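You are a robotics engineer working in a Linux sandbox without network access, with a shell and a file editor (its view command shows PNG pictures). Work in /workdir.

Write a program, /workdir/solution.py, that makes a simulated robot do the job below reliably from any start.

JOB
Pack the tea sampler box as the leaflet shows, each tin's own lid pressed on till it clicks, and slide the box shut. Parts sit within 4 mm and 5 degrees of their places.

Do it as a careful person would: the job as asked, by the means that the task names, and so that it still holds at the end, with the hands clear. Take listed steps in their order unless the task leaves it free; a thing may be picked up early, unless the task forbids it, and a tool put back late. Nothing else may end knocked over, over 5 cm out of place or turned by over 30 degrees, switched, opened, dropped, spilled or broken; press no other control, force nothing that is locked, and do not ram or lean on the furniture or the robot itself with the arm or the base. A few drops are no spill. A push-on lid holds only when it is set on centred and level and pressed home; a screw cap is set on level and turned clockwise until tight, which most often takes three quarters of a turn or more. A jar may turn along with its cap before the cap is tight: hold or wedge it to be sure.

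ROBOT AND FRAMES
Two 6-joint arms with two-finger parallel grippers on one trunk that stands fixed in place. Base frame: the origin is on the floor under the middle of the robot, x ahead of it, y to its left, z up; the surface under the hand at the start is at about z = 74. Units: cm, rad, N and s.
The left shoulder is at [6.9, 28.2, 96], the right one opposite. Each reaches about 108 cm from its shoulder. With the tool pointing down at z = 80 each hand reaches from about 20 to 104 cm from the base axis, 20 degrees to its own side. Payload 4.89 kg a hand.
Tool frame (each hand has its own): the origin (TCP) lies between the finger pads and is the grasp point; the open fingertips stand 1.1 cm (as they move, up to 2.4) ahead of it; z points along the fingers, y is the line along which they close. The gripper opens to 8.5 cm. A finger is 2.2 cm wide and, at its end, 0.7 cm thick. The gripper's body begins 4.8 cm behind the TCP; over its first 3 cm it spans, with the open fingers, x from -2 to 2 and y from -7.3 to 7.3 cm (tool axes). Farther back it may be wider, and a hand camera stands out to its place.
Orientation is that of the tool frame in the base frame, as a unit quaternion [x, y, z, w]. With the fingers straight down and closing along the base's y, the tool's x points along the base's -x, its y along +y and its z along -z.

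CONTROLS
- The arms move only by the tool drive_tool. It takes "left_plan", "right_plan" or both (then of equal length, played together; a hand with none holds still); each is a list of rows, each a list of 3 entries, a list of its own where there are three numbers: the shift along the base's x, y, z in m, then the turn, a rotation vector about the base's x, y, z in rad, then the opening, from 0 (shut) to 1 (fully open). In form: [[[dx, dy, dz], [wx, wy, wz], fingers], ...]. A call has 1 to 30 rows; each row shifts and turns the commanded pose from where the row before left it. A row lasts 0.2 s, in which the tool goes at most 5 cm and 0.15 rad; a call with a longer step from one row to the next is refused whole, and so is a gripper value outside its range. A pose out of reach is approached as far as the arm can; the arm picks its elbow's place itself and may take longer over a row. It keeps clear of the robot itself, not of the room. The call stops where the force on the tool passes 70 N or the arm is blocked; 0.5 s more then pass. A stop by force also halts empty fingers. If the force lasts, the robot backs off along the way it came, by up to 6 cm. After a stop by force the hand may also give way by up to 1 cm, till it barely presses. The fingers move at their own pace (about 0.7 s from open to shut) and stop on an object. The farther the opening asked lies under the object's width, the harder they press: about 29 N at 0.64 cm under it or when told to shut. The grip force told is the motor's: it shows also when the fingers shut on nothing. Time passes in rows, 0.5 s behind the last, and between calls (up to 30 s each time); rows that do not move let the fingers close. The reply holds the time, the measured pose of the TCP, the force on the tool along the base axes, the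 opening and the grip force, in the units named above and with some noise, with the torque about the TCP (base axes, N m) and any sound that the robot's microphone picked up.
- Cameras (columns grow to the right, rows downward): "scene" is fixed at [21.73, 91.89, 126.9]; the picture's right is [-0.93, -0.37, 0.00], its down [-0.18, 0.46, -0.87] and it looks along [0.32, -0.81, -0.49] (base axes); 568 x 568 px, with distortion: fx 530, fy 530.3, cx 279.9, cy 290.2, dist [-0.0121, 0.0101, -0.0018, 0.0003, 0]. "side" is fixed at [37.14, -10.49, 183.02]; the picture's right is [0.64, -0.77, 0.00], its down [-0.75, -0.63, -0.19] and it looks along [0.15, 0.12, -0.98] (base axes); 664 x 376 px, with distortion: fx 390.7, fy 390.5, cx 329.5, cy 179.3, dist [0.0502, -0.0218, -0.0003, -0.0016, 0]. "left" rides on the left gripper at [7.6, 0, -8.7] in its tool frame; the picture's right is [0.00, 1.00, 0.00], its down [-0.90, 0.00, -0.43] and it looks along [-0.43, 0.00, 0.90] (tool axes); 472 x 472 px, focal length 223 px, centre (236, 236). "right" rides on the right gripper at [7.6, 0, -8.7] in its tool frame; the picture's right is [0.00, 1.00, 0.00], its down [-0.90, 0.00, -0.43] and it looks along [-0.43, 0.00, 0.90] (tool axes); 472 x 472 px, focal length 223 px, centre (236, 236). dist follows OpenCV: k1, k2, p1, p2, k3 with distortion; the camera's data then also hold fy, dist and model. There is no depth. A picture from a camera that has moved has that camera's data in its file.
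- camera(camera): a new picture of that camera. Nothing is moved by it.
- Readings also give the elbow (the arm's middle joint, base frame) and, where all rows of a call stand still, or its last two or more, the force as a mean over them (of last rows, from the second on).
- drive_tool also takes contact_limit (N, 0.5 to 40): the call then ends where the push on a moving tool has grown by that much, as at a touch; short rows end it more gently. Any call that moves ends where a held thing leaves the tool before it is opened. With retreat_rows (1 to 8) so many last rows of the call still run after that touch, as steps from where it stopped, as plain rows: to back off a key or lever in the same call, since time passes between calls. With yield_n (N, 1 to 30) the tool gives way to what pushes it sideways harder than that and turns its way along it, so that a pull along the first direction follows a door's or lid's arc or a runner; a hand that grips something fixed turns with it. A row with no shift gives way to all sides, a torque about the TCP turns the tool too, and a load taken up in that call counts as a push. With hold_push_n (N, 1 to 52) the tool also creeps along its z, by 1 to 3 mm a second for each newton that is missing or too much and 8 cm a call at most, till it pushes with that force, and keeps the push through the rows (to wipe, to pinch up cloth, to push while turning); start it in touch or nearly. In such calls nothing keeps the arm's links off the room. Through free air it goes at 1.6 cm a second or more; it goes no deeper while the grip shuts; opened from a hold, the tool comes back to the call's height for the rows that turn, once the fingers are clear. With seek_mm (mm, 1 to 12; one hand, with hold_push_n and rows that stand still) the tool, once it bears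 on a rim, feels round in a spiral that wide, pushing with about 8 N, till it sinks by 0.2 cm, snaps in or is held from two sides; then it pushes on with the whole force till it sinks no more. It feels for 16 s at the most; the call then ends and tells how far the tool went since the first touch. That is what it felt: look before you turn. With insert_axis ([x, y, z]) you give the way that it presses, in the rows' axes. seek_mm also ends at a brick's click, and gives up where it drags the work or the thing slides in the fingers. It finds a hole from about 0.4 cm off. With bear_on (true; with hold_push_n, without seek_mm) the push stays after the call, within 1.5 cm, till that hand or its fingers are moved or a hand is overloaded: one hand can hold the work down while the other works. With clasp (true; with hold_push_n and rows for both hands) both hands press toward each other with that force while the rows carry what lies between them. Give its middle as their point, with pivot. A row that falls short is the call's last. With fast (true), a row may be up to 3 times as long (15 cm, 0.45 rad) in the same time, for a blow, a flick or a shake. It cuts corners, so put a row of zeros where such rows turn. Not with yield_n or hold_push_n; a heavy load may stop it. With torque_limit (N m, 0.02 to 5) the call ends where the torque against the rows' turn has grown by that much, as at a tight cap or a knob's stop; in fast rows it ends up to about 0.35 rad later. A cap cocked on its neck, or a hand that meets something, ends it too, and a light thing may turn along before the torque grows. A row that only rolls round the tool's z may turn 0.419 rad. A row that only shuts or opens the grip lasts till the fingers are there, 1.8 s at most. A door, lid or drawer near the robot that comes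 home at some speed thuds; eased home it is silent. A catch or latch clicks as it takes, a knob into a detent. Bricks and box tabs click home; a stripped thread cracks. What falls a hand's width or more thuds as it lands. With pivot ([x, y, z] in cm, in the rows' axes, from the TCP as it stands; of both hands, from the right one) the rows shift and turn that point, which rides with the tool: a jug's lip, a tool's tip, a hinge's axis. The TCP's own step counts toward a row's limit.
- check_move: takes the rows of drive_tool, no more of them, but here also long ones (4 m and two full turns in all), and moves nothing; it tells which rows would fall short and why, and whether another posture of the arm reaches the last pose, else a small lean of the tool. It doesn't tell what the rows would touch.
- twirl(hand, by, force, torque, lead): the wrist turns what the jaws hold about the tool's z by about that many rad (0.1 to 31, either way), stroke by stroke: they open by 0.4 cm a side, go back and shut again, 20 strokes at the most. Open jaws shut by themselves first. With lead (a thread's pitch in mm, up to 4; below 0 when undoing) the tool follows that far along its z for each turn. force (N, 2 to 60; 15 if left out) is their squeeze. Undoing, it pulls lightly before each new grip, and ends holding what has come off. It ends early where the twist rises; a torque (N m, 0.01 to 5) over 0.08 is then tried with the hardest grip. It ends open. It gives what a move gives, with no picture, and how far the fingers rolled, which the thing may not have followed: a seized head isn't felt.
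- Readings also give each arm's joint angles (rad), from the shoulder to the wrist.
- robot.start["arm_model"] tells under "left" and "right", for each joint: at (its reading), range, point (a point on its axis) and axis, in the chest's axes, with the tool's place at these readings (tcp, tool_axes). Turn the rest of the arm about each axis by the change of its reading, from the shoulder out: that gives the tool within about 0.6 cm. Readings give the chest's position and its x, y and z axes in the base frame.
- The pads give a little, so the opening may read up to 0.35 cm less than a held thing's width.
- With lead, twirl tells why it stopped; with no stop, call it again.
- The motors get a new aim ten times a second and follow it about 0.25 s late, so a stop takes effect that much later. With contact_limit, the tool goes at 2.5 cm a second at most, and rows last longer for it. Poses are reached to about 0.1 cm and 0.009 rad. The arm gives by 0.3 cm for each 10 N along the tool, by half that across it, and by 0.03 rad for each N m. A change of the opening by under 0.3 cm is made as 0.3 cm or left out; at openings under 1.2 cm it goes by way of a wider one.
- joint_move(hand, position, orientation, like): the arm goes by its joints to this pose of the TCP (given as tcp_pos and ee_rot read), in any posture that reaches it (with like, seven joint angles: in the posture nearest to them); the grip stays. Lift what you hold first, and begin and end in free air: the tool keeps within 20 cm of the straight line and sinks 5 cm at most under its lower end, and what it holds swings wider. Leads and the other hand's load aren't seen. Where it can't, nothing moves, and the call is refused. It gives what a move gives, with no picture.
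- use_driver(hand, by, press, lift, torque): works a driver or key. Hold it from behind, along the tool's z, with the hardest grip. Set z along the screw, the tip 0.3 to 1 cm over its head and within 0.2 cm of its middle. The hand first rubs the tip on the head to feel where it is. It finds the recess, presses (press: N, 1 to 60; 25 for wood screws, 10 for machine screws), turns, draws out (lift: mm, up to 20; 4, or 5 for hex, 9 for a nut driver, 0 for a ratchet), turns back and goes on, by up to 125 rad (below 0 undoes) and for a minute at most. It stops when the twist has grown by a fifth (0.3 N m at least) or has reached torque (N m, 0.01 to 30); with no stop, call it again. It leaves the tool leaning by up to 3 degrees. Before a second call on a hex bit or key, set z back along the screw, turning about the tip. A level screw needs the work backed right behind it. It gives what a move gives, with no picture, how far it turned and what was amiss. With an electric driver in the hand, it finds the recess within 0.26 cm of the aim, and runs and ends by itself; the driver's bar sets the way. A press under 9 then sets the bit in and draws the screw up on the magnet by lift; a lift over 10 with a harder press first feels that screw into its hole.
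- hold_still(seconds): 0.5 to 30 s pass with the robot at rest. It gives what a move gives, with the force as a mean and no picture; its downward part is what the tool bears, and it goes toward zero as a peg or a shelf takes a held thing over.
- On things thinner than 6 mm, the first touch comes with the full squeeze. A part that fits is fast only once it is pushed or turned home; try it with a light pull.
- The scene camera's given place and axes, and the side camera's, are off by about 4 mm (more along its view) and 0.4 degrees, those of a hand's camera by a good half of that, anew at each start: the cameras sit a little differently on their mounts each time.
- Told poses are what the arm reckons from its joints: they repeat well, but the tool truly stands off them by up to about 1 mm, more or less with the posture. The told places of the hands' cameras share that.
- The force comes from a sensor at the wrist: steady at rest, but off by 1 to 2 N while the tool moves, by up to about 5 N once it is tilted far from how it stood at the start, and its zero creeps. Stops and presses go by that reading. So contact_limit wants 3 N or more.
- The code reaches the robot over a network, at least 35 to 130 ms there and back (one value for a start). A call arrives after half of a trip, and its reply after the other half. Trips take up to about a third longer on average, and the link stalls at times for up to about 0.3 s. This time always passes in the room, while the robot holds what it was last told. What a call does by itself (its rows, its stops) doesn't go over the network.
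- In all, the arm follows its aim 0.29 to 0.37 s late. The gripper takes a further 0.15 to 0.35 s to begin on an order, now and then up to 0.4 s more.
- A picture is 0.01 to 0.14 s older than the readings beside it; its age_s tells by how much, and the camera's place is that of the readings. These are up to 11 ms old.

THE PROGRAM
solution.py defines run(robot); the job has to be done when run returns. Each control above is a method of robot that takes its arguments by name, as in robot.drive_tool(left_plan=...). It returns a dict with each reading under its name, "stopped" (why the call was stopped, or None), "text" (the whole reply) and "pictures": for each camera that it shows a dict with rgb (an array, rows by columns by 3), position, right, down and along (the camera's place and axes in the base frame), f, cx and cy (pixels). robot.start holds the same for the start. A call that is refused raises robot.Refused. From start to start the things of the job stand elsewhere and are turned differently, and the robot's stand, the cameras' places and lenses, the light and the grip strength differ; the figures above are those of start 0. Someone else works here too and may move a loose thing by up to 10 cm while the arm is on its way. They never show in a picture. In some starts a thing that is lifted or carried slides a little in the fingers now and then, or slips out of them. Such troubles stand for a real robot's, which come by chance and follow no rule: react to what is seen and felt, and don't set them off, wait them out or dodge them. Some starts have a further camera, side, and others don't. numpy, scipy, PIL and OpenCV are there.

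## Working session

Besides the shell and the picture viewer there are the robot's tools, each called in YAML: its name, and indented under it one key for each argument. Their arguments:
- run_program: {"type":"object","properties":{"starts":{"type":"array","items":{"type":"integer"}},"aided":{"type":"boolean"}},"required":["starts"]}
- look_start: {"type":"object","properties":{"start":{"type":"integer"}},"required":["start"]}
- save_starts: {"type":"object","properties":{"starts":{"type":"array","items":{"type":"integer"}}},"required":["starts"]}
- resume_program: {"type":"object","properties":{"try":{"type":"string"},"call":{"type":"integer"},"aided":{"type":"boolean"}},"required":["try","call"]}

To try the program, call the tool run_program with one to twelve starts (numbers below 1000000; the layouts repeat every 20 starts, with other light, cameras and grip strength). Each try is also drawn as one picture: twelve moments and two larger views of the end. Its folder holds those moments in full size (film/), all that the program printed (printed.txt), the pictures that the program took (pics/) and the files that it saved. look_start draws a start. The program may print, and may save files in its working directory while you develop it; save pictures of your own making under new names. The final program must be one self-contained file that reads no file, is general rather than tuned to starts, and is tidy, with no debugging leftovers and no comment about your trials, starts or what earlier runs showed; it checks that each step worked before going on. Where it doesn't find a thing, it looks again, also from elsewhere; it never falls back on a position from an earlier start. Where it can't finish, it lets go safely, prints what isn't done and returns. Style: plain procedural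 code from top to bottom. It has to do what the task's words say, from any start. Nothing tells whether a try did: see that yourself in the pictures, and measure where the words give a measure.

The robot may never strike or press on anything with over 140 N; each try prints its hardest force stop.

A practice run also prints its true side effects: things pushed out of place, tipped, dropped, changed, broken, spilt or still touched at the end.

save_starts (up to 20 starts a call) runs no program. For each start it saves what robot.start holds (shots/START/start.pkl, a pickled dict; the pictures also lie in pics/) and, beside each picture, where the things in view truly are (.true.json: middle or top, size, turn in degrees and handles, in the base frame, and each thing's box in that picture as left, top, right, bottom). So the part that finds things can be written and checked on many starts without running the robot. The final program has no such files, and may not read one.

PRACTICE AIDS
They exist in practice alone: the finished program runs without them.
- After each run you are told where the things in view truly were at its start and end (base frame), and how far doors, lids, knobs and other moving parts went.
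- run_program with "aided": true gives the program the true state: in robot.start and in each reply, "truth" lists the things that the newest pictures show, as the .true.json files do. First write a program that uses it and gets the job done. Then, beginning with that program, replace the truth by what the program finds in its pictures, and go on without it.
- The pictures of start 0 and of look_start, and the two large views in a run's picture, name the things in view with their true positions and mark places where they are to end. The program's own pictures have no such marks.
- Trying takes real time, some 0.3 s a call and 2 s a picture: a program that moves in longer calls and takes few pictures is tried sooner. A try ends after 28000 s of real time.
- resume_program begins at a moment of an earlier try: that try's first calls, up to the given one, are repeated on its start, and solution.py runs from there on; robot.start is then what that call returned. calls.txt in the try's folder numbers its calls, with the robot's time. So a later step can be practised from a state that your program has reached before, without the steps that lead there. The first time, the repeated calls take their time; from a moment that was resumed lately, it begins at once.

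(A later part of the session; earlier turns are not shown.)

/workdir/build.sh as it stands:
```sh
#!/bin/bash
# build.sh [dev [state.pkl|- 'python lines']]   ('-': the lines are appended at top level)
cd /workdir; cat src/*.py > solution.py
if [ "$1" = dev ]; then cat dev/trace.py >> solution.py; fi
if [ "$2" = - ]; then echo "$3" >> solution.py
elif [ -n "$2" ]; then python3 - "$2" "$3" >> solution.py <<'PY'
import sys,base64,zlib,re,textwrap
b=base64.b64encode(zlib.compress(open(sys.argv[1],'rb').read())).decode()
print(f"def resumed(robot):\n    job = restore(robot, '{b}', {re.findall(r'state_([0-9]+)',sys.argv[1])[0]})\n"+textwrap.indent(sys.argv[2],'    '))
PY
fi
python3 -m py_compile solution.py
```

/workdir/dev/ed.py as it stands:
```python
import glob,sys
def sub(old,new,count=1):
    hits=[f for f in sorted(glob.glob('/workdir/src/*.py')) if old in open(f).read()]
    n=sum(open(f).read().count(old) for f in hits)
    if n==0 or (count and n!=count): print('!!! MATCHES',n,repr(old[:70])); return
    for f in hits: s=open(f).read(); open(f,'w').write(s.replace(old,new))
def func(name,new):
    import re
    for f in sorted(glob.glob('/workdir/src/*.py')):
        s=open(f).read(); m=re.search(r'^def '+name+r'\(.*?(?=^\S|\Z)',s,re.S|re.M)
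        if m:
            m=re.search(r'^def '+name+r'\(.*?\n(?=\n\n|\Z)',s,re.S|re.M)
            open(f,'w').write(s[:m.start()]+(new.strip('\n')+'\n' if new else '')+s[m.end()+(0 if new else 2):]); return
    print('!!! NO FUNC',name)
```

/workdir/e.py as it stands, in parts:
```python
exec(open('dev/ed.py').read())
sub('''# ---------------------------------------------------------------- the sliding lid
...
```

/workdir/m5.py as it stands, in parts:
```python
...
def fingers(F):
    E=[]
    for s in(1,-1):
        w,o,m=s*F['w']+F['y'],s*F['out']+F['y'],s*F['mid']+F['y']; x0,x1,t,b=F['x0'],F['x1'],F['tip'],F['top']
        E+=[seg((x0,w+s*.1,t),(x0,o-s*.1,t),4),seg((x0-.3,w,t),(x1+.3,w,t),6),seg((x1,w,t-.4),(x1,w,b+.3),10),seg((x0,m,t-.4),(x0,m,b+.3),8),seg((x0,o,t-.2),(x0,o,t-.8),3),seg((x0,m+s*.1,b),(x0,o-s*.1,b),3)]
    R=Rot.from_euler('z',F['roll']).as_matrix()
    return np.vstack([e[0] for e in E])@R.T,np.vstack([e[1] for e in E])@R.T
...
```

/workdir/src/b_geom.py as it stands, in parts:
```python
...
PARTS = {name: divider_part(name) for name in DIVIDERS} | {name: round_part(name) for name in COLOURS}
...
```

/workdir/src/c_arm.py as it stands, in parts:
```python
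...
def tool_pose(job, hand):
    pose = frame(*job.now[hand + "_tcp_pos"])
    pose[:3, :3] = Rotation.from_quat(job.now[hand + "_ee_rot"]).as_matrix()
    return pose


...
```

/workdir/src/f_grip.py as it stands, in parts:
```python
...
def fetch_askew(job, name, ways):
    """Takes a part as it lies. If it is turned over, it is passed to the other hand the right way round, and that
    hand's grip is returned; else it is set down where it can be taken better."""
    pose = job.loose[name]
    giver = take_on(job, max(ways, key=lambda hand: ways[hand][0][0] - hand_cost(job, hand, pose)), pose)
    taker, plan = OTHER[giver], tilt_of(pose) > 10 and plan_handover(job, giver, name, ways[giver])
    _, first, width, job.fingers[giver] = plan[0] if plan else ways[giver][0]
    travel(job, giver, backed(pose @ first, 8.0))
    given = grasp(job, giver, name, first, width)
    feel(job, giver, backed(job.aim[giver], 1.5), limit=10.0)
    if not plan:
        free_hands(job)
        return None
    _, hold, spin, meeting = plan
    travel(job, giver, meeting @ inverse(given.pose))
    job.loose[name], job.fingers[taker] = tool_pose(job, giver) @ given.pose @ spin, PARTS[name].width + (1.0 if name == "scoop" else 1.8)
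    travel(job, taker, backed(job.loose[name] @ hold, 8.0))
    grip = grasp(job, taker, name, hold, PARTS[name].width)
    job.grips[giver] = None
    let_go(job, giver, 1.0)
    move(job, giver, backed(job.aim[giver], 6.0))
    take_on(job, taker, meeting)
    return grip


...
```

```bash
cd /workdir; cat src/g_steps.py src/h_run.py
```

```text
# ---------------------------------------------------------------- putting in

def tool_for(job, grip, x=0.0, y=0.0, height=0.0, yaw=0.0):
    """The tool's pose with the held part above its seat, shifted along the box's axes and turned."""
    return job.box @ frame(x, y, height) @ grip.seat @ frame(yaw=yaw) @ inverse(grip.pose)


def measure_grip(job, grip, view):
    """Notes how the part has slid between the pads, if it has. The fingers hide most of the scoop."""
    thing, believed = PARTS[grip.name].seen, view.tool @ grip.pose
    slides = [inverse(grip.pose) @ frame(x, 0, z, pitch=pitch) @ grip.pose
              for x, z, pitch in product((0, -0.5, 0.5), (0, 0.5), (0, -7, 7))]
    pose, support = fit(job, [view], thing, believed, [0.3, 0.1, 0.3, 0.01, 0.04, 0.002], (5, 3, 1.5))
    if support < 0.8 and grip.name != "scoop":
        slid, better = fit_widely(job, [view], thing, believed, [0.3, 0.1, 0.3, 0.01, 0.06, 0.002], slides)
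        if better < 0.45:
            raise Trouble(f"the {grip.name} is not held as it should be")
        pose = slid if better > support + 0.22 else pose
    x, _, z, _, pitch, _ = twist(believed, pose)
    if abs(x) < 0.3 and abs(z) < 0.33 and abs(pitch) < (0.033 if grip.name in DIVIDERS else 0.4 / thing.blocks.max()):
        pose = fit(job, [view], thing, believed, [0.2, 0, 0, 0, 0, 0], (4, 2.5, 1.5))[0]
    grip.pose = inverse(view.tool) @ pose


def check_kind(job, grip, view):
    """Makes sure by its colour that the held tin or cap is the one meant."""
    seen = tint(job, [view], view.tool @ grip.pose, TIN_HEIGHT - 0.5 if grip.name.endswith("tin") else CAP_HEIGHT)
    misses = {name: mismatch(name, *seen) for name in (grip.name, *job.loose) if name[-3:] == grip.name[-3:]}
    if seen[1] == 1.0 and misses[grip.name] > min(misses.values()) + 0.5:
        raise Trouble(f"what the hand holds is not the {grip.name}")


def present(job, grip):
    """Carries the held part to above its seat and measures it and the box there. Returns whether the box was there."""
    grip.seat = best_seat(job, grip.hand, grip.name, inverse(grip.pose))[0]
    travel(job, grip.hand, tool_for(job, grip, height=CLEAR_HEIGHT - grip.seat[2, 3]))
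    rest(job, grip.hand)
    view = take(job, grip.hand)
    measure_grip(job, grip, view)
    if grip.name in COLOURS:
        check_kind(job, grip, view)
    return refind_box(job, [view], [(view.tool @ grip.pose, PARTS[grip.name].seen)])


def lower(job, grip, aims, height, slack, limit=5.0):
    """Lowers the part to this height above its seat; where it catches, it tries the next of the aims."""
    hand = grip.hand
    for x, y in aims:
        level = tool_pose(job, hand)[2, 3] - tool_for(job, grip)[2, 3]
        if (x, y) != aims[0]:
            feel(job, hand, tool_for(job, grip, x, y, level + 0.25), step=0.2)
        if feel(job, hand, tool_for(job, grip, x, y, height), limit=limit, step=0.3) <= slack:
            return True
        play(job, hand, [raised(job.aim[hand], 0.25)])
    return False


def spiral(step, x=0.0, y=0.0):
    return [(x, y)] + [(x + a, y + b) for a, b, _ in circle(step, 0, 8)[[0, 4, 2, 6, 1, 5, 3, 7], :3]]


def insert_long_divider(job, grip):
    """Its end passes the box's end wall at a distance, then goes down between the ribs."""
    hand = grip.hand
    settle(job, hand, tool_for(job, grip, 0.25, 0, 6.0), 0.08)
    if feel(job, hand, tool_for(job, grip, 0.25, 0, 3.4)):
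        return False
    settle(job, hand, tool_for(job, grip, 0, 0, 3.3))
    return lower(job, grip, spiral(0.1), -0.3, 1.2, 6.0)


def insert_short_divider(job, grip):
    """It passes between the box's rims askew, then turns square and goes down into its slots. If it wedges between the
    walls on the way, it is taken to hang tilted in the fingers, first one way, then the other."""
    hand = grip.hand
    settle(job, hand, tool_for(job, grip, 0, 0, 6.0, 18), 0.08)
    if feel(job, hand, tool_for(job, grip, 0, 0, 4.0, 18)) or feel(job, hand, tool_for(job, grip, 0, 0, 4.0), limit=6.0):
        return False
    settle(job, hand, tool_for(job, grip, 0, 0, 3.9))
    for pitch in (3.0, -6.0, 3.0):
        short = feel(job, hand, tool_for(job, grip, height=2.0), limit=6.0, step=0.3)
        if not short:
            break
        grip.pose = grip.pose @ frame(z=DIVIDER_HEIGHT / 2, pitch=pitch) @ frame(z=-DIVIDER_HEIGHT / 2)
        feel(job, hand, tool_for(job, grip, height=2.0 + short), limit=10.0)
    return lower(job, grip, spiral(0.1), -0.3, 1.2, 6.0) or lower(job, grip, [(0, 0)], -0.3, 1.2, 20.0)


def lowest(job, grip):
    """How near to its seat a tin or cap can be held before the fingertips meet the dividers."""
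    tips = apply(tool_for(job, grip), (0, 0, tip_length(grip.width)))[2] - job.box[2, 3]
    return max(0.05, FLOOR + DIVIDER_HEIGHT + 0.15 - tips)


def insert_tin(job, grip):
    settle(job, grip.hand, tool_for(job, grip, height=RIM - FLOOR + 0.5), 0.08)
    return lower(job, grip, spiral(0.2), lowest(job, grip), 0.8, 4.0)


def insert_cap(job, grip):
    """It passes the box's rim above the middle of its cell, then goes over the neck of its tin."""
    hand = grip.hand
    x, y = np.clip((job.packed[grip.name[:-3] + "tin"] - grip.seat)[:2, 3], -0.25, 0.25)
    settle(job, hand, tool_for(job, grip, x / 2, y / 2, RIM - CAP_SEAT + 0.4), 0.06)
    if feel(job, hand, tool_for(job, grip, x / 2, y / 2, 1.3), tool_for(job, grip, x, y, 1.15), step=0.3):
        return False
    return lower(job, grip, spiral(0.17, x, y), max(0.4, lowest(job, grip)), 0.15, 4.0)


def insert_scoop(job, grip):
    """It goes down leaning a little away from the divider, which leaves the finger on that side room to open."""
    grip.seat = grip.seat @ frame(z=0.11, roll=-5.0)
    settle(job, grip.hand, tool_for(job, grip, 0.03, 0.08, 6.0), 0.06)
    return lower(job, grip, [(0.03, 0.08), (0.15, 0.08), (-0.1, 0.08), (0.1, 0.25), (0.1, -0.1)], 0.03, 0.8, 4.0)


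def awkwardness(job, hand, tool):
    return strain(hand, tool) - leaflet_gap(job, apply(tool, bulk(job, hand)))


def easier_tool(job, hand, tools):
    return min(tools, key=lambda tool: awkwardness(job, hand, tool))


def look_over(job, hand, name):
    """Measures the part that was just put in, from two sides, and the open tins."""
    part, yaw = PARTS[name], heading(job.aim[hand])
    point = np.r_[apply(job.loose[name], part.middle)[:2], job.table[hand] + 4.5]
    tools = [viewpoint(point, 19 + 4 * (part.kind == "lid"), yaw + turn, 18) for turn in (0, 80, -80)]
    views = [look(job, hand, tool) for tool in (tools[0], easier_tool(job, hand, tools[1:]))]
    refind_box(job, views, [(job.loose[name], part.seen)])
    seat = min(part.seats, key=lambda seat: abs(twist(job.box @ seat, job.loose[name])[5]))
    covers, along = [(job.box, FILLED_BOX)], 0.3 * (name not in DIVIDERS)
    spread = [along, 0.3, 0.1, 0.01, 0.01, 0.03 * (name not in COLOURS)]
    offsets = [frame(along), frame(-along), frame(y=0.4), frame(y=-0.4), frame(z=0.5)]
    pose, support = fit_widely(job, views, part.seen, job.box @ seat, spread, offsets, covers)
    if support < 0.55:
        raise Trouble(f"the {name} is not seen in its place")
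    job.loose[name] = pose
    for tin in job.packed:
        if tin.endswith("tin") and tin[:-3] + "cap" not in (name, *job.packed):
            pose, support = fit(job, views, TIN, job.box @ job.packed[tin], [0.3, 0.3, 0, 0, 0, 0], covers=covers)
            if support > 0.85 and sum(len(edges_in_sight(job, view, TIN, pose, covers)) for view in views) > 50:
                job.packed[tin] = inverse(job.box) @ pose


def in_place(job, name, leniency):
    part = PARTS[name]
    offsets = [inverse(job.box @ seat) @ job.loose[name] for seat in part.seats]
    errors = [(np.hypot(*(apply(offset, part.middle) - part.middle)[:2]), offset[2, 3], tilt_of(offset), yaw_of(offset))
              for offset in offsets]
    return (np.abs(errors) <= leniency * np.array(TOLERANCES[part.kind])).all(1).any()


def press_cap(job, name):
    """Presses a cap with the shut fingers until it clicks, or lies so low that it must have clicked already."""
    hand = job.worker
    home = tool_at(*job.loose[name][:2, 3], job.table[hand] + CAP_SEAT + CAP_HEIGHT + tip_length(0), heading(job.aim[hand]))
    set_fingers(job, hand, 0.0)
    travel(job, hand, raised(home, 1.6))
    high = feel(job, hand, raised(home, -0.5), step=0.25) - 0.5
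    job.clicked = False
    for limit in (35.0, 40.0) if -0.3 < high < 0.65 else ():
        feel(job, hand, raised(home, -1.8), limit=limit, step=0.2)
        if job.clicked:
            break
        play(job, hand, [raised(home, 0.4), raised(home, 0.8)])
        high = feel(job, hand, raised(home, -0.5), step=0.15) - 0.5
    play(job, hand, route(job, hand, [raised(home, 5.0)], 1.5))
    if not job.clicked and not -0.3 < high < 0.07:
        raise Trouble(f"the {name} does not click on")


def scoop_needs_sliding(job, name):
    """Whether the scoop lies upright in its compartment, where the fingers can't take it, but not quite in its place."""
    offset = inverse(job.box @ PARTS[name].seats[0]) @ job.loose[name]
    x, y, z = offset[:3, 3]
    upright = abs(x) < 1.3 and abs(y) < 1.5 and z < 0.3 and tilt_of(offset) < 6 and abs(yaw_of(offset)) < 20
    return name == "scoop" and upright and (np.hypot(x, y) > 0.2 or abs(yaw_of(offset)) > 2.5) and job.nudged.count(name) < 3


def slide_scoop(job, name):
    """Spreads the fingertips inside its bowl and slides it home. The hand leans away from the box's end wall."""
    hand, seat = job.worker, job.box @ PARTS[name].seats[0]
    holds = [frame(2.55, 0, 1.45, roll=6.0) @ tool_at(0, 0, tip_length(0), yaw) for yaw in (0, 180)]
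    hold = min(holds, key=lambda hold: awkwardness(job, hand, seat @ hold))
    start = frame(*job.loose[name][:2, 3], seat[2, 3], yaw_of(job.loose[name])) @ hold
    job.fingers[hand] = 0.0
    job.nudged.append(name)
    travel(job, hand, backed(start, 5.0))
    settle(job, hand, backed(start, 1.2))
    if feel(job, hand, start, step=0.2) < 0.15:
        set_fingers(job, hand, 1.0)
        feel(job, hand, seat @ hold, limit=8.0, step=0.1)
        set_fingers(job, hand, 0.0)
        job.loose[name] = seat
    play(job, hand, route(job, hand, [backed(job.aim[hand], 5.0)], 1.5))
    look_over(job, hand, name)


# ---------------------------------------------------------------- a tin that has fallen into a cell

def lift_lying_tin(job, name, wall):
    """The tin lies with an end towards a wall, whose frame faces inwards. It is pushed up that wall at its other end,
    so that it falls back far enough for a finger; then it is taken by its ends and laid on the table."""
    hand = hand_for(job, job.loose[name])
    turn = min((tool_at(0, 0, 0, yaw) for yaw in (90, -90)), key=lambda turn: awkwardness(job, hand, job.box @ wall @ turn))

    def tool(x, z):
        return job.box @ wall @ frame(x, 0, z + tip_length(job.fingers[hand])) @ turn

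    job.fingers[hand] = 0.0
    job.nudged.append(name)
    travel(job, hand, tool(6.2, 8.0))
    feel(job, hand, tool(6.2, 4.6))
    feel(job, hand, tool(4.4, 4.6), tool(4.2, 5.1), tool(4.0, 6.1), limit=10.0, step=0.15)
    move(job, hand, tool(5.8, 6.1), tool(5.8, 9.0), step=0.5)
    follow_box(job, hand)
    job.fingers[hand] = 4.4
    travel(job, hand, tool(3.8, 8.0))
    feel(job, hand, tool(3.8, 5.4), tool(3.4, 5.4), limit=8.0, step=0.2)
    short, job.loose[name] = feel(job, hand, tool(3.45, 4.3), limit=6.0, step=0.2), job.box @ wall @ frame(1.35, 0, 2.9, pitch=90)
    job.lost.add(name)
    if short < 0.45 and abs(set_fingers(job, hand, TIN_HEIGHT - 0.8) - TIN_HEIGHT) < 0.3:
        play(job, hand, [frame(*(job.box @ wall)[:3, 0] * -0.15) @ job.aim[hand]])
        job.grips[hand] = SimpleNamespace(name=name, hand=hand, width=opening(job, hand), pose=inverse(job.aim[hand]) @ job.loose.pop(name))
    feel(job, hand, raised(job.aim[hand], 5.0), limit=10.0)
    free_hands(job)


def wall_at_lying_tin(job, name):
    """If a tin lies in a cell with an end towards a wall of the box: a frame on that wall, facing inwards."""
    pose = inverse(job.box) @ job.loose[name]
    x, y, z = apply(pose, (0, 0, TIN_HEIGHT / 2))
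    if PARTS[name].kind == "tin" and -10.9 < x < SHORT_SEATS[-1] and abs(y) < 5.6 and z < 3.4 and job.nudged.count(name) < 6:
        if abs(pose[1, 2]) > 0.8:
            return frame(x, 5.6 * np.sign(y), 0, -90 * np.sign(y))
        if abs(pose[0, 2]) > 0.8 and x < SHORT_SEATS[0]:
            return frame(-10.9, y)
    return None


# ---------------------------------------------------------------- the sliding lid

def lid_at(box, nose, height=0.0, dip=0.0):
    """The lid's pose with its nose so far along the box and above the ledge, dipping by so many degrees."""
    return box @ frame(nose, 0, LEDGE + height, pitch=-dip) @ frame(LID_HALF)


def insert_lid(job, grip):
    """One hand slides the lid in, nose first; the other watches how it lies and then backs the box."""
    hand, helper = grip.hand, OTHER[grip.hand]

    def tool(*place):
        return lid_at(job.box, *place) @ inverse(grip.pose)

    travel(job, hand, tool(BOX_END + 1.0, CLEAR_HEIGHT - LEDGE))
    job.fingers[helper], mouth = FULL_OPENING, apply(job.box, (BOX_END, 0, RIM))
    sides = [viewpoint(mouth, 19, yaw_of(job.box) + turn, 25) for turn in (65, -65)]
    views = [look(job, helper, pose) for pose in (easier_tool(job, helper, sides), viewpoint(mouth, 19, yaw_of(job.box), 25))]
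    held = tool_pose(job, hand) @ grip.pose
    droops = [frame(11, pitch=pitch, roll=roll) @ frame(-11) for pitch in (0, -2, -4) for roll in (0, -5, 5)]
    lid, support = fit_widely(job, views, SLIDER, held, [0.15, 0.3, 0.3, 0.03, 0.03, 0.01], droops)
    if support < 0.55:
        raise Trouble("the sliding lid is not held as it should be")
    if not refind_box(job, views, [(lid, SLIDER)]):
        follow_box(job, helper)
        park(job, helper)
        return False
    grip.pose = inverse(tool_pose(job, hand)) @ lid

    job.fingers[helper] = 3.0
    stop = easier_tool(job, helper, [job.box @ tool_at(-BOX_END - 1.15, 0, 5.0, yaw) for yaw in (0, 180)])
    back = frame(*(job.box[:3, 0] * -1.2))
    travel(job, helper, raised(back @ stop, 2.0))
    feel(job, helper, back @ stop, stop, limit=3.0)

    settle(job, hand, tool(BOX_END + 0.6, 0.5, 1.0))
    entered = not (feel(job, hand, tool(11.25, 0.5, 1.0), tool(11.25, -0.1, 1.0), tool(9.5, -0.1, 1.0), limit=8.0, step=0.25)
                   or feel(job, hand, tool(7.0, 0.05), tool(-3.0, 0.05), limit=10.0, step=0.5))
    if entered:
        job.grips[hand] = None
        slack = (set_fingers(job, hand, grip.width + 1.2) - grip.width) / 2
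        short = feel(job, hand, tool(LID_SEAT - LID_HALF - slack - 0.9, 0.05), limit=10.0, step=0.4) - 0.9
        job.loose[grip.name] = job.box @ frame(short + LID_SEAT, 0, LEDGE)
        job.box = job.box @ frame(min(short, 0.0))
        play(job, hand, [frame(*(job.box[:3, 0] * slack)) @ job.aim[hand]])
    else:
        level = tool_pose(job, hand)[2, 3] - tool(0.0)[2, 3]
        play(job, hand, route(job, hand, [tool(BOX_END + 1.0, level)], 0.5))
    move(job, helper, back @ job.aim[helper], step=1.0)
    park(job, helper)
    return entered


def turn_for_lid(job):
    """By how much the box has to be turned for a hand to bring the lid to it past the leaflet."""
    def lid_room(turn):
        lid = lid_at(job.box @ frame(yaw=turn), BOX_END + 1.0)
        tools = [lid @ hold for hand, hold in product(HANDS, PARTS["sliding lid"].holds) if within_reach(hand, lid @ hold)]
        rooms = [leaflet_gap(job, apply(tool, hand_shape(2.0).edges[:, :3])) for tool in tools if tool[0, 3] > WORK_AREA[0] + 4]
        return min(max(rooms, default=0.0), leaflet_gap(job, apply(lid, SLIDER.edges[:, :3])))

    def swing_room(turn):
        others = [(pose, thing) for pose, thing in things(job) if pose is not job.box and not over_box(job, pose)]
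        walls = rectangle(-BOX_END, BOX_END, 6.4, 0.2)[:, :3]
        return gap(np.vstack([apply(job.box @ frame(yaw=part), walls) for part in np.linspace(0, turn, 12)]), others)

    if lid_room(0) > 0.6:
        return 0
    turns = [turn for turn in range(-130, 131, 5) if lid_room(turn) > 2.5]
    return min(turns, key=lambda turn: abs(turn) + 100 * max(0.0, 0.7 - swing_room(turn)), default=0)


def make_room_for_lid(job):
    """Where the lid could not get in, drags the box round its middle by the wall at its open end."""
    for _ in range(4):
        turn = turn_for_lid(job)
        if not turn:
            return
        hand, parts = hand_for(job, job.box @ frame(yaw=turn / 2) @ frame(30.0)), np.linspace(0, turn, abs(turn) // 2 + 2)
        hold = min((tool_at(BOX_END - 0.4, 0, 3.4 + tip_length(0.8), yaw) for yaw in (90, -90)),
                   key=lambda hold: max(strain(hand, job.box @ frame(yaw=part) @ hold) for part in parts))
        job.fingers[hand] = 2.0
        travel(job, hand, raised(job.box @ hold, 3.0))
        if feel(job, hand, job.box @ hold) < 0.5 and set_fingers(job, hand, 0.0) > 0.4:
            play(job, hand, [job.box @ frame(yaw=part) @ hold for part in parts], contact_limit=25.0)
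            job.box = job.box @ frame(yaw=wrap(heading(job.aim[hand]) - heading(job.box @ hold)))
        let_go(job, hand, 1.2)
        follow_box(job, hand)


# ---------------------------------------------------------------- the job

INSERTS = {"long": insert_long_divider, "short": insert_short_divider, "tin": insert_tin, "cap": insert_cap,
           "scoop": insert_scoop, "lid": insert_lid}


def put_in(job, grip):
    kind = PARTS[grip.name].kind
    for _ in range(4):
        if kind != "lid" and not present(job, grip):
            follow_box(job, grip.hand)
        elif INSERTS[kind](job, grip):
            let_go(job, grip.hand, RELEASES[kind])
            look_over(job, grip.hand, grip.name)
            return
    raise Trouble(f"the {grip.name} does not go in")


def pack(job, name):
    """Brings one part to its seat. If it slips, is moved or ends up askew, it is looked for and taken again."""
    for count in range(12):
        if name in job.lost:
            relocate(job, name)
        try:
            if scoop_needs_sliding(job, name):
                slide_scoop(job, name)
            elif in_place(job, name, 1.0 if count < 3 else 1.33):
                if PARTS[name].kind == "cap":
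                    press_cap(job, name)
                job.packed[name] = inverse(job.box) @ job.loose.pop(name)
                return
            elif (wall := wall_at_lying_tin(job, name)) is not None:
                lift_lying_tin(job, name, wall)
            elif grip := fetch(job, name):
                put_in(job, grip)
        except Trouble as trouble:
            print(f"Trying again: {trouble}.")
            job.lost.add(name)
            attempt(job, free_hands)
    raise Trouble(f"cannot pack the {name}")


def attempt(job, step, *details):
    """Does a step whose failure must not end the job."""
    try:
        step(job, *details)
    except (Trouble, job.robot.Refused) as trouble:
        print(f"Going on although {trouble}.")


def begin(robot):
    job = SimpleNamespace(robot=robot, now=robot.start, clicked=False, box=None, rack=None, leaflet=None, ground=None, grey={},
                          table=dict.fromkeys(HANDS, 74.0), fingers=dict.fromkeys(HANDS, FULL_OPENING),
                          grips=dict.fromkeys(HANDS), worker=HANDS[1], misses={hand: [] for hand in HANDS}, nudged=[],
                          loose=dict.fromkeys(ORDER), lost=set(ORDER), packed={})
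    job.aim = {hand: tool_pose(job, hand) for hand in HANDS}
    job.told_mount = {hand: inverse(job.aim[hand]) @ camera_pose(robot.start["pictures"][hand]) for hand in HANDS}
    job.mount = dict(job.told_mount)
    return job


def run(robot):
    job = begin(robot)
    try:
        survey(job, [0.0, -6.0, 5.0])
        mark_out_table(job)
        for hand in HANDS:
            calibrate(job, hand)
        for name in ORDER:
            if name in (ORDER[0], ORDER[-1]):
                make_room_for_lid(job)
            pack(job, name)
    except Exception as trouble:
        print(f"Giving up: {trouble}.")
        attempt(job, free_hands)
    for hand in HANDS:
        attempt(job, park, hand)
    missing = [name for name in ORDER if name not in job.packed]
    print("Not packed: " + ", ".join(missing) + "." if missing else "The box is packed and shut.")
```

```bash
cd /workdir; cat dev/trace.py
```

```text
# ================= development tracing (not part of the final program)
import pickle, sys, time, base64, zlib, traceback
np.set_printoptions(precision=2, suppress=True, linewidth=200)
DEV = SimpleNamespace(calls=0, job=None, fits=[], drops={}, log=[], finds=[], armed=None, truth=None, tries=8, go_on=False, most=1400)
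def say(*a): DEV.log.append(' '.join(map(str, a)))
class Counting:
    def __init__(s, r): s.r = r; s.start = r.start; s.Refused = r.Refused
    def __getattr__(s, k):
        f = getattr(s.r, k)
        def g(**kw):
            j = DEV.job
            if k == 'check_move':
                DEV.calls += 1; out = f(**kw); say('  check', list(kw)[0], out['text'][-120:].replace('\n', ' ')); return out
            DEV.calls += 1
            if DEV.calls > DEV.most: raise KeyboardInterrupt('too many calls')
            h = 'left' if 'left_plan' in kw or kw.get('hand') == 'left' else 'right'
            cut = None
            if k == 'drive_tool' and DEV.armed and j.grips[h] and 'contact_limit' not in kw and len(kw[h + '_plan']) > 5:
                rows = kw[h + '_plan']; cut = max(1, min(len(rows) - 1, int(DEV.armed * len(rows)) - 2)); DEV.armed = None
                j.fingers[h] = j.grips[h].width + 0.7
                rows = (rows + [[[0, 0, 0], [0, 0, 0], 0]] * 3)[:min(30, cut + 4)]
                kw[h + '_plan'] = rows[:cut] + [[a, b, j.fingers[h] / FULL_OPENING] for a, b, _ in rows[cut:]]
            out = f(**kw)
            if k == 'camera': DEV.truth = out.get('truth')
            if cut: out['stopped'] = 'TEST DROP: the held thing left the tool'
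            if k != 'camera':
                lim = kw.get('contact_limit')
                if getattr(DEV, 'joints', False) or 'short' in out['text'] or 'reach' in out['text']: say(f"  #{DEV.calls} {h[0]} JOINTS {np.degrees(out[h + '_joint angles']).round()} tcp {np.array(out[h + '_tcp_pos'])} z {Rotation.from_quat(out[h + '_ee_rot']).as_matrix()[:, 2]} x {Rotation.from_quat(out[h + '_ee_rot']).as_matrix()[:, 0]}", ' '.join(l for l in out['text'].split('\n') if 'short' in l or 'reach' in l)[:250])
                if lim or out['stopped'] or out.get('heard'):
                    p = np.array(out[h + '_tcp_pos']); q = apply(inverse(j.box), p) if j and j.box is not None else p
                    say(f"  #{DEV.calls} {h[0]} lim {lim} box{q} F{np.array(out[h + '_ft_force'])} w{out[h + '_gripper_width']} {(out['stopped'] or '').replace('the force on the tool changed by as much as was asked', 'TOUCH').replace('stopped in ', '').split('; the commanded')[0][:200]} {out.get('heard') or ''}")
            return out
        return g
_begin = begin
def begin(robot):
    if hasattr(DEV, 'chance'):
        rng = np.random.default_rng(int(np.asarray(robot.start['pictures']['left']['rgb']).sum()))
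        DEV.drops = {n: [float(rng.uniform(*DEV.span))] for n in ORDER if rng.uniform() < DEV.chance.get(PARTS[n].kind, 0)}
    DEV.job = _begin(Counting(robot)); return DEV.job
_take = take
def take(job, hand):
    v = _take(job, hand); v.call = DEV.calls; v.truth = DEV.truth
    if v.truth: true_places(v.truth)
    return v
DEV.told = {}
def true_places(truth):
    b = next((t for t in truth if t['name'] == 'sampler box'), None)
    if b is None: return
    B = inverse(frame(*b['centre'][:2], 74, b['yaw'])); out = []
    for t in truth:
        p = apply(B, t['centre']); n = t['name']
        if n == 'sampler box' or abs(p[0]) > 12 or abs(p[1]) > 7 or p[2] > 6.5: continue
        if n[:-4] in CELLS: g = CELLS[n[:-4]]
        elif n == 'long divider': g = (LONG_SEAT, 0)
        elif n == 'short divider': g = (min(SHORT_SEATS, key=lambda s: abs(s - p[0])), 0); n += str(g[0])
        elif n == 'caddy scoop': g = (9.2, 0)
        elif n == 'sliding lid': g = (.2, 0)
        else: continue
        d = np.r_[p[:2] - g, p[2]]
        if n not in DEV.told or np.abs(DEV.told[n] - d).max() > 0.12:
            DEV.told[n] = d; out.append(f"{n} ({d[0]:.2f} {d[1]:.2f} z{d[2]:.1f} t{t['tilt']}" + (f" y{wrap(t['yaw'] - b['yaw']):.0f})" if n[:-4] not in CELLS else ")"))
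        DEV.last = getattr(DEV, 'last', {}); DEV.last[n] = (d, t['tilt'])
    if out: say(f"  #{DEV.calls} TRUE", '; '.join(out))
def _name(th):
    return next((k for k, v in globals().items() if v is th), 'other')
def _logged(fn):
    def g(job, views, thing, pose, *a, **k):
        p, s = fn(job, views, thing, pose, *a, **k); who = sys._getframe(1).f_code.co_name
        if who not in ('fit_widely', 'best_fit', 'weigh', '<listcomp>') and not (who == 'look_over' and fn is _fit):
            d = twist(pose, p); d[3:] *= 57.3
            for v in views: DEV.fits.append((v.call, v.hand, _name(thing), pose, p, s, v.width, job.mount[v.hand], job.told_mount[v.hand]))
            say(f"  #{views[-1].call} {who} {_name(thing)} {s:.2f} {d}")
        return p, s
    return g
_fit = fit; fit = _logged(fit); fit_widely = _logged(fit_widely)
def _state(job): return {k: v for k, v in vars(job).items() if k not in ('robot', 'now')}
def _traced(name):
    f = globals()[name]
    def g(job, *a, **k):
        words = [x for x in a if isinstance(x, (str, int, float))]
        if name in STEPS_SAVED:
            pickle.dump(_state(job), open(f'state_{DEV.calls}.pkl', 'wb')); say(f"#{DEV.calls} t={job.now['clock']:.0f} {name} {words}")
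        if name == 'find_askew':
            pickle.dump((_state(job), [SimpleNamespace(**{**vars(v), 'rgb': np.uint8(np.round(v.rgb))}) for v in a[0]], a[1], a[2]), open(f'find_{DEV.calls}.pkl', 'wb'))
        if name == 'put_in' and DEV.drops.get(a[0].name): DEV.armed = DEV.drops[a[0].name].pop(0)
        t = time.time()
        try: out = f(job, *a, **k)
        except (TypeError, ValueError, KeyError, AttributeError, IndexError, NameError) as e:
            if not hasattr(e, 'told'): print(traceback.format_exc()[-400:]); e.told = 1
            raise
        except Trouble as e:
            if name == 'pack' and DEV.go_on: print('SKIPPED', a[0], e); job.loose.pop(a[0], 0); job.packed[a[0]] = PARTS[a[0]].seats[0]; return
            if not hasattr(e, 'told'): say(f"  #{DEV.calls} TROUBLE in {name}: {e}"); e.told = 1
            raise
        if name == 'find_askew': say(f"  #{DEV.calls} found {time.time() - t:.0f}s", None if out[1] is None else f"{out[0]:.2f} base{apply(out[1], PARTS[a[1]].middle)} box{apply(inverse(job.box) @ out[1], PARTS[a[1]].middle)} tilt {tilt_of(out[1]):.0f} yaw {yaw_of(out[1]):.0f}")
        if name == 'plan_drag': say(f"  drag {time.time() - t:.0f}s", out and f"{out[0]} at box{apply(inverse(job.box), out[1][:3, 3])} by box{job.box[:3, :3].T @ out[2][:3, 3]}")
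        if name == 'pinches_on' and out and sys._getframe(1).f_code.co_name != 'plan_drag': say(f"  pinches {len(out)} {time.time() - t:.0f}s", out and f"best {out[0][0]:.2f} w{out[0][2]}")
        if name == 'plan_handover': say(f"  handover {time.time() - t:.0f}s", out and f"ease {out[0][0]:.2f} w{out[0][2]} pinch at {out[0][1][:3, 3]} z {out[0][1][:3, 2]} meet {out[3][:3, 3]}")
        if name == 'set_fingers' and job.fingers[a[0]] < out - 0.15: say(f"  #{DEV.calls} {a[0][0]} fingers {a[1]:.2f} -> {out} grip {job.now[a[0] + '_grip_force']}")
        if name == 'set_fingers' and job.fingers[a[0]] > out + 0.15: say(f"  spread {a[1]} -> {out} grip {job.now[a[0] + '_grip_force']}")
        if name == 'set_fingers' and np.linalg.norm(job.now[a[0] + '_ft_force']) > 3: say(f"  #{DEV.calls} {a[0][0]} opened {a[1]:.2f} -> {out} F{np.array(job.now[a[0] + '_ft_force'])}")
        if name == 'survey': say('  box', job.box[:3, 3], round(yaw_of(job.box), 1), 'lost', job.lost)
        if name == 'tint' and sys._getframe(1).f_code.co_name == 'check_kind': n = job.grips[a[0][0].hand].name; say('  kind', n, {k[:4]: round(float(mismatch(k, *out)), 2) for k in COLOURS if k[-3:] == n[-3:]}, round(float(out[1]), 2))
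        if name == 'turn_for_lid' and out: say('  turn', out)
        return out
    globals()[name] = g
STEPS_SAVED = ['lift_lying_tin', 'survey', 'pack', 'relocate', 'make_room_for_lid', 'fetch_askew', 'insert_lid']
for _k in STEPS_SAVED + ['set_fingers', 'find_askew', 'put_in', 'fetch', 'press_cap', 'pinches_on', 'plan_handover', 'plan_drag', 'turn_for_lid', 'free_hands', 'tint']: _traced(_k)
INSERTS['lid'] = insert_lid
_run = run
def run(robot):
    try:
        (resumed if 'resumed' in globals() else _run)(robot)
    except BaseException:
        e = traceback.format_exc(); print(e[-40:] if 'too many calls' in e else e[-330:])
    pickle.dump(_state(DEV.job), open(f'state_{DEV.calls}.pkl', 'wb')); pickle.dump(DEV.fits, open('fits.pkl', 'wb')); open('log.txt', 'w').write('\n'.join(DEV.log) + '\n')
    print('calls', DEV.calls, 'clock', DEV.job.now['clock'])
    if hasattr(DEV, 'last'): print('off:', ' '.join(f"{n[:3]}{n[-3:]} {np.hypot(*d[:2]):.2f}" for n, (d, t) in DEV.last.items() if np.hypot(*d[:2]) > 0.25 or t > 2))
def restore(robot, blob, calls):
    job = SimpleNamespace(robot=Counting(robot), now=robot.start, **pickle.loads(zlib.decompress(base64.b64decode(blob))))
    job.nudged = getattr(job, 'nudged', [])
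    DEV.job = job; DEV.calls = calls; return job
```

```bash
cd /workdir; python3 - <<'E'
exec(open('dev/ed.py').read())
sub('''    job.loose[name], job.fingers[taker] = tool_pose(job, giver) @ given.pose @ spin, PARTS[name].width + (1.0 if name == "scoop" else 1.8)
''','''    job.loose[name] = tool_pose(job, giver) @ given.pose @ spin
    job.fingers[taker] = PARTS[name].width + (1.0 if name == "scoop" else 1.8)
''',1)
E
ls runs/058_start201/ | head -30; tail -40 runs/058_start201/log.txt; ./build.sh dev runs/058_start201/state_603.pkl 'DEV.most=DEV.calls+250; pack(job,"scoop")'
```

```text
calls.txt
film
film.png
find_548.pkl
find_603.pkl
find_678.pkl
fits.pkl
log.txt
pics
printed.txt
solution.py
state_498.pkl
state_553.pkl
state_603.pkl
state_625.pkl
state_701.pkl
  box [ 73.15 -10.02  73.97] -72.9 lost set()
  #548 refind_box FILLED_BOX 0.87 [ 0.07 -0.03  0.    0.    0.    0.06]
  #548 found 14s 0.40 base[ 77.75 -22.43  75.44] box[13.15  0.77  1.31] tilt 90 yaw -165
  drag 3s right at box[13.41 -1.93  5.42] by box[4.17 0.95 0.  ]
  #550 r lim 4.0 box[13.39 -1.94  4.96] F[0.6 1.3 0.9] w0.0 row 19 (right hand): TOUCH 
  #552 r lim 15.0 box[17.55 -1.01  4.95] F[-0.9  2.7  5.7] w0.0  
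#553 t=895 relocate ['scoop']
#553 t=895 survey []
  box [ 73.16 -10.03  73.97] -72.9 lost set()
  #603 refind_box FILLED_BOX 0.79 [ 0.03 -0.02  0.    0.    0.    0.1 ]
  #603 found 14s 0.45 base[ 79.86 -26.07  75.43] box[17.27  1.69  1.3 ] tilt 90 yaw -165
  pinches 52 0s best 1.99 w1.8
#603 t=957 fetch_askew ['scoop']
  check right_plan every row is in reach
  check left_plan every row is in reach
  handover 4s ease 1.48 w1.45 pinch at [-3.58  2.02  0.78] z [-0.11 -0.99 -0.  ] meet [54.08 15.36 84.1 ]
  #608 r lim 6.0 box[17.66  5.35  5.1 ] F[-0.4  0.   0.8] w2.92  
  #611 r lim 5.0 box[17.67  5.43  3.05] F[1. 0. 1.] w2.92  
  #612 r fingers 0.65 -> 1.6 grip 36.8
  #613 r lim 10.0 box[17.66  5.42  4.56] F[ 1.1  0.6 -0.1] w1.6  
  #616 l lim 6.0 box[-34.51 -12.63  13.56] F[0.1 1.5 1.4] w2.16  
  #619 l lim 5.0 box[-33.41 -12.86  12.5 ] F[0.  1.3 0.9] w2.16 row 5 (left hand): TOUCH 
  #620 TROUBLE in fetch_askew: the fingers missed the scoop
  #623 r lim 4.0 box[-29.59  -8.73   2.81] F[ 0.7 -0.8  0.2] w1.6 row 5 (right hand): TOUCH 
#625 t=1016 relocate ['scoop']
#625 t=1016 survey []
  box [ 73.17 -10.04  73.97] -72.9 lost set()
  #678 refind_box FILLED_BOX 0.89 [-0.03  0.1   0.    0.    0.    0.75]
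  #678 found 11s 0.48 base[51.97 15.77 74.92] box[-31.04 -12.37   0.95] tilt 0 yaw -160
  #681 spot SCOOP 0.87 [-0.04 -0.02  0.    0.    0.   -0.22]
  #682 r lim 6.0 box[-32.   -15.03   5.53] F[ 0.6  0.4 -0.6] w0.89  
  #686 r lim 5.0 box[-32.14 -14.89   3.54] F[ 0.3 -0.7 -0.2] w0.89  
  #687 r fingers -0.45 -> 0.29 grip 37.3
  #690 measure_grip SCOOP 0.81 [-0.01 -0.01  0.02 -0.01 -0.03 -0.  ]
  #690 measure_grip SCOOP 0.81 [-0.02 -0.    0.    0.   -0.    0.  ]
  #690 refind_box FILLED_BOX 0.91 [ 0.1  -0.1   0.    0.    0.   -0.67]
  #693 r lim 4.0 box[ 8.41 -2.45  4.17] F[ 0.2  0.2 -0.3] w0.29  
  #698 TRUE caddy scoop (0.13 0.08 z1.5 t0 y1)
  #701 refind_box FILLED_BOX 0.90 [-0.   -0.03  0.    0.    0.   -0.09]
  #701 look_over SCOOP 0.87 [-0.09  0.04 -0.04 -0.15  0.04  0.44]
```

resume_program:
  try: "058_start201"
  call: 603
  aided: true

```text
start 201: the program ran to its end; ended at 1228 s after 166 calls; force stops 0; side effects: none; picture: runs/060_start201/film.png
truly, at the start (base frame, cm): sampler box middle [73.3, -10.3, 77.1], turned -14.0 degrees; long divider middle [66.0, -30.6, 76.4], turned -75.0 degrees; short divider middle [54.4, -33.6, 76.4], turned -75.0 degrees; short divider middle [58.3, -32.6, 76.4], turned -75.0 degrees; short divider middle [62.1, -31.5, 76.4], turned -75.0 degrees; rooibos tin middle [78.6, 4.5, 75.9], turned -28.0 degrees; mint tin middle [71.1, 37.4, 75.9], turned 148.0 degrees; hibiscus tin middle [68.6, 5.1, 75.9], turned 153.0 degrees; blue pea tin middle [93.9, 21.8, 75.9], turned 131.0 degrees; fennel tin middle [61.7, 26.0, 75.9], turned -144.0 degrees; cacao tin middle [83.5, 16.7, 75.9], turned -36.0 degrees; caddy scoop middle [81.0, -29.1, 74.9], turned -94.0 degrees; sliding lid middle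 [50.3, -8.0, 74.9], turned -85.0 degrees; rooibos lid middle [49.9, 24.6, 74.6], turned 159.0 degrees; mint lid middle [75.9, 23.3, 74.6], turned -90.0 degrees; hibiscus lid middle [46.1, 15.1, 74.6], turned -159.0 degrees
truly, at the end (base frame, cm): sampler box middle [73.2, -10.1, 77.1], turned -73.0 degrees; long divider middle [72.7, -8.5, 76.4], turned -73.0 degrees; short divider middle [75.0, -16.1, 76.4], turned 17.0 degrees; short divider middle [73.3, -10.6, 76.4], turned 17.0 degrees; short divider middle [71.6, -5.0, 76.4], turned 17.0 degrees; rooibos tin middle [73.5, -1.5, 76.5], turned -147.0 degrees; mint tin middle [75.2, -7.0, 76.5], turned -10.0 degrees; hibiscus tin middle [77.1, -12.4, 76.5], turned 80.0 degrees; blue pea tin middle [68.0, -3.0, 76.5], turned -33.0 degrees; fennel tin middle [69.8, -8.6, 76.5], turned -127.0 degrees; caddy scoop middle [75.9, -18.9, 75.5], turned -73.0 degrees; sliding lid middle [50.3, -8.0, 74.9], turned -85.0 degrees; rooibos lid middle [73.5, -1.5, 78.2], turned -142.0 degrees; mint lid middle [75.2, -7.0, 78.2], turned -74.0 degrees; hibiscus lid middle [77.1, -12.4, 78.2], turned -141.0 degrees; blue pea lid middle [68.0, -3.0, 78.2], turned -159.0 degrees
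Trying again: the left hand cannot reach its goal.
Trying again: the scoop slipped out of the fingers.
calls 769 clock 1228.2
off:
```

```bash
cd /workdir; cat runs/060_start201/log.txt
```

```text
#603 t=957 pack ['scoop']
  pinches 52 0s best 1.99 w1.8
#603 t=957 fetch_askew ['scoop']
  check right_plan every row is in reach
  check left_plan every row is in reach
  handover 2s ease 1.51 w1.55 pinch at [-3.58  2.02  0.8 ] z [-0.11 -0.99 -0.  ] meet [54.08 15.36 84.1 ]
  #608 r lim 6.0 box[17.65  5.37  5.13] F[ 0.6 -0.6  0.3] w3.0  
  #611 r lim 5.0 box[17.63  5.44  3.04] F[0.7 1.2 0.5] w3.0  
  #612 r fingers 0.75 -> 1.6 grip 28.6
  #613 r lim 10.0 box[17.65  5.43  4.49] F[ 0.   0.6 -0.5] w1.6  
  #616 l lim 6.0 box[-34.43 -12.61  13.6 ] F[-0.8  1.6  0.8] w1.4  
  #620 l lim 5.0 box[-33.01 -12.97  12.26] F[0.  1.1 1.3] w1.4  
  #621 l fingers -0.45 -> 0.29 grip 38.0
  #628 TRUE long divider (0.02 -0.01 z2.4 t0 y0); short divider6.3 (0.09 0.03 z2.4 t0 y90); short divider0.5 (0.01 -0.05 z2.4 t0 y90); short divider-5.3 (0.05 -0.07 z2.4 t0 y90); rooibos tin (0.06 -0.10 z2.5 t0); mint tin (0.02 -0.08 z2.5 t0); hibiscus tin (-0.06 0.16 z2.5 t0); blue pea tin (-0.01 -0.03 z2.5 t0); fennel tin (-0.03 0.09 z2.5 t0); cacao tin (0.12 0.05 z2.5 t0); rooibos lid (0.06 -0.10 z4.2 t0); mint lid (0.02 -0.08 z4.2 t0); hibiscus lid (-0.06 0.16 z4.2 t0)
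  #628 measure_grip SCOOP 0.62 [-0.04 -0.   -0.03 -0.    0.18 -0.  ]
  #628 measure_grip SCOOP 0.62 [-0.01  0.   -0.    0.   -0.    0.  ]
  #628 refind_box FILLED_BOX 0.86 [ 0.09 -0.    0.    0.    0.    0.12]
  #629 l JOINTS [34. 78.  0.  7. 82. 92. 51.] tcp [ 73.14 -18.73  84.33] z [-0.01  0.05 -1.  ] x [-0.96 -0.29 -0.  ] left hand out of reach, approached as far as the arm can: row 1 (row 1: joint 3 at its end (1 is at the shoulder); short by 0.5 cm and 0.035 rad)
  #631 l JOINTS [34. 79.  0.  3. 80. 92. 51.] tcp [ 73.06 -18.65  84.37] z [-0.01  0.06 -1.  ] x [-0.96 -0.29 -0.01] left hand out of reach, approached as far as the arm can: row 1 (row 1: joint 3 at its end (1 is at the shoulder); short by 0.3 cm and 0.035 rad)
  #633 l JOINTS [34. 79.  0.  3. 80. 92. 51.] tcp [ 73.07 -18.65  84.28] z [-0.01  0.06 -1.  ] x [-0.96 -0.29 -0.01] left hand out of reach, approached as far as the arm can: row 1 (row 1: joint 3 at its end (1 is at the shoulder); short by 0.4 cm and 0.017 rad)
  #634 TROUBLE in put_in: the left hand cannot reach its goal
  #636 l lim 4.0 box[-26.01  -3.88   3.64] F[0.2 0.5 2.4] w0.29  
#638 t=1024 relocate ['scoop']
#638 t=1024 survey []
  #641 TRUE blue pea lid (-0.01 -0.03 z4.2 t0)
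  #644 TRUE fennel lid (-0.03 0.09 z4.2 t0)
  #647 TRUE cacao lid (0.12 0.05 z4.2 t0)
  box [ 73.16 -10.04  73.97] -72.9 lost set()
  #688 refind_box FILLED_BOX 0.83 [ 0.07 -0.03  0.    0.    0.    0.14]
  #688 found 13s 0.49 base[64.02 11.99 74.92] box[-23.82  -2.2    0.95] tilt 0 yaw 168
  #691 spot SCOOP 0.87 [-0.06 -0.04  0.    0.    0.    0.17]
  #692 r lim 6.0 box[-26.    -3.89   5.55] F[-0.1  0.4 -0.6] w0.84  
  #695 r lim 5.0 box[-25.95  -3.83   3.54] F[ 0.4 -0.4  0.1] w0.84  
  #696 r fingers -0.45 -> 0.29 grip 38.0
  #697 r lim None box[-25.6   -4.01  11.08] F[ 0.3  0.5 -0.6] w0.0 row 5 (right hand): the held thing left the tool 
  #697 TROUBLE in put_in: the scoop slipped out of the fingers
#697 t=1114 relocate ['scoop']
#697 t=1114 survey []
  box [ 73.16 -10.03  73.97] -73.0 lost set()
  #748 refind_box FILLED_BOX 0.82 [ 0.09 -0.03  0.    0.    0.    0.16]
  #748 found 12s 0.47 base[63.86 12.76 74.91] box[-24.6   -2.11   0.95] tilt 0 yaw 167
  #751 spot SCOOP 0.86 [-0.08 -0.06  0.    0.    0.    0.55]
  #752 r lim 6.0 box[-26.84  -3.64   5.51] F[ 0.3  0.  -0.1] w0.92  
  #754 r lim 5.0 box[-26.82  -3.65   3.51] F[-0.6  0.4  0.1] w0.92  
  #755 r fingers -0.45 -> 0.29 grip 37.8
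  #758 measure_grip SCOOP 0.69 [-0.    0.    0.03 -0.01 -0.16  0.  ]
  #758 measure_grip SCOOP 0.62 [-0.03  0.    0.    0.   -0.    0.  ]
  #758 refind_box FILLED_BOX 0.92 [ 0.    0.02  0.    0.    0.   -0.03]
  #761 r lim 4.0 box[ 8.37 -2.4   4.11] F[1.5 0.  0.9] w0.29  
  #766 TRUE short divider6.3 (-0.04 -0.03 z2.4 t0 y90); caddy scoop (0.00 0.01 z1.5 t0 y0)
  #769 refind_box FILLED_BOX 0.96 [-0.05 -0.03  0.    0.    0.   -0.1 ]
  #769 look_over SCOOP 0.94 [-0.06  0.02 -0.03 -0.16 -0.03 -0.2 ]
```

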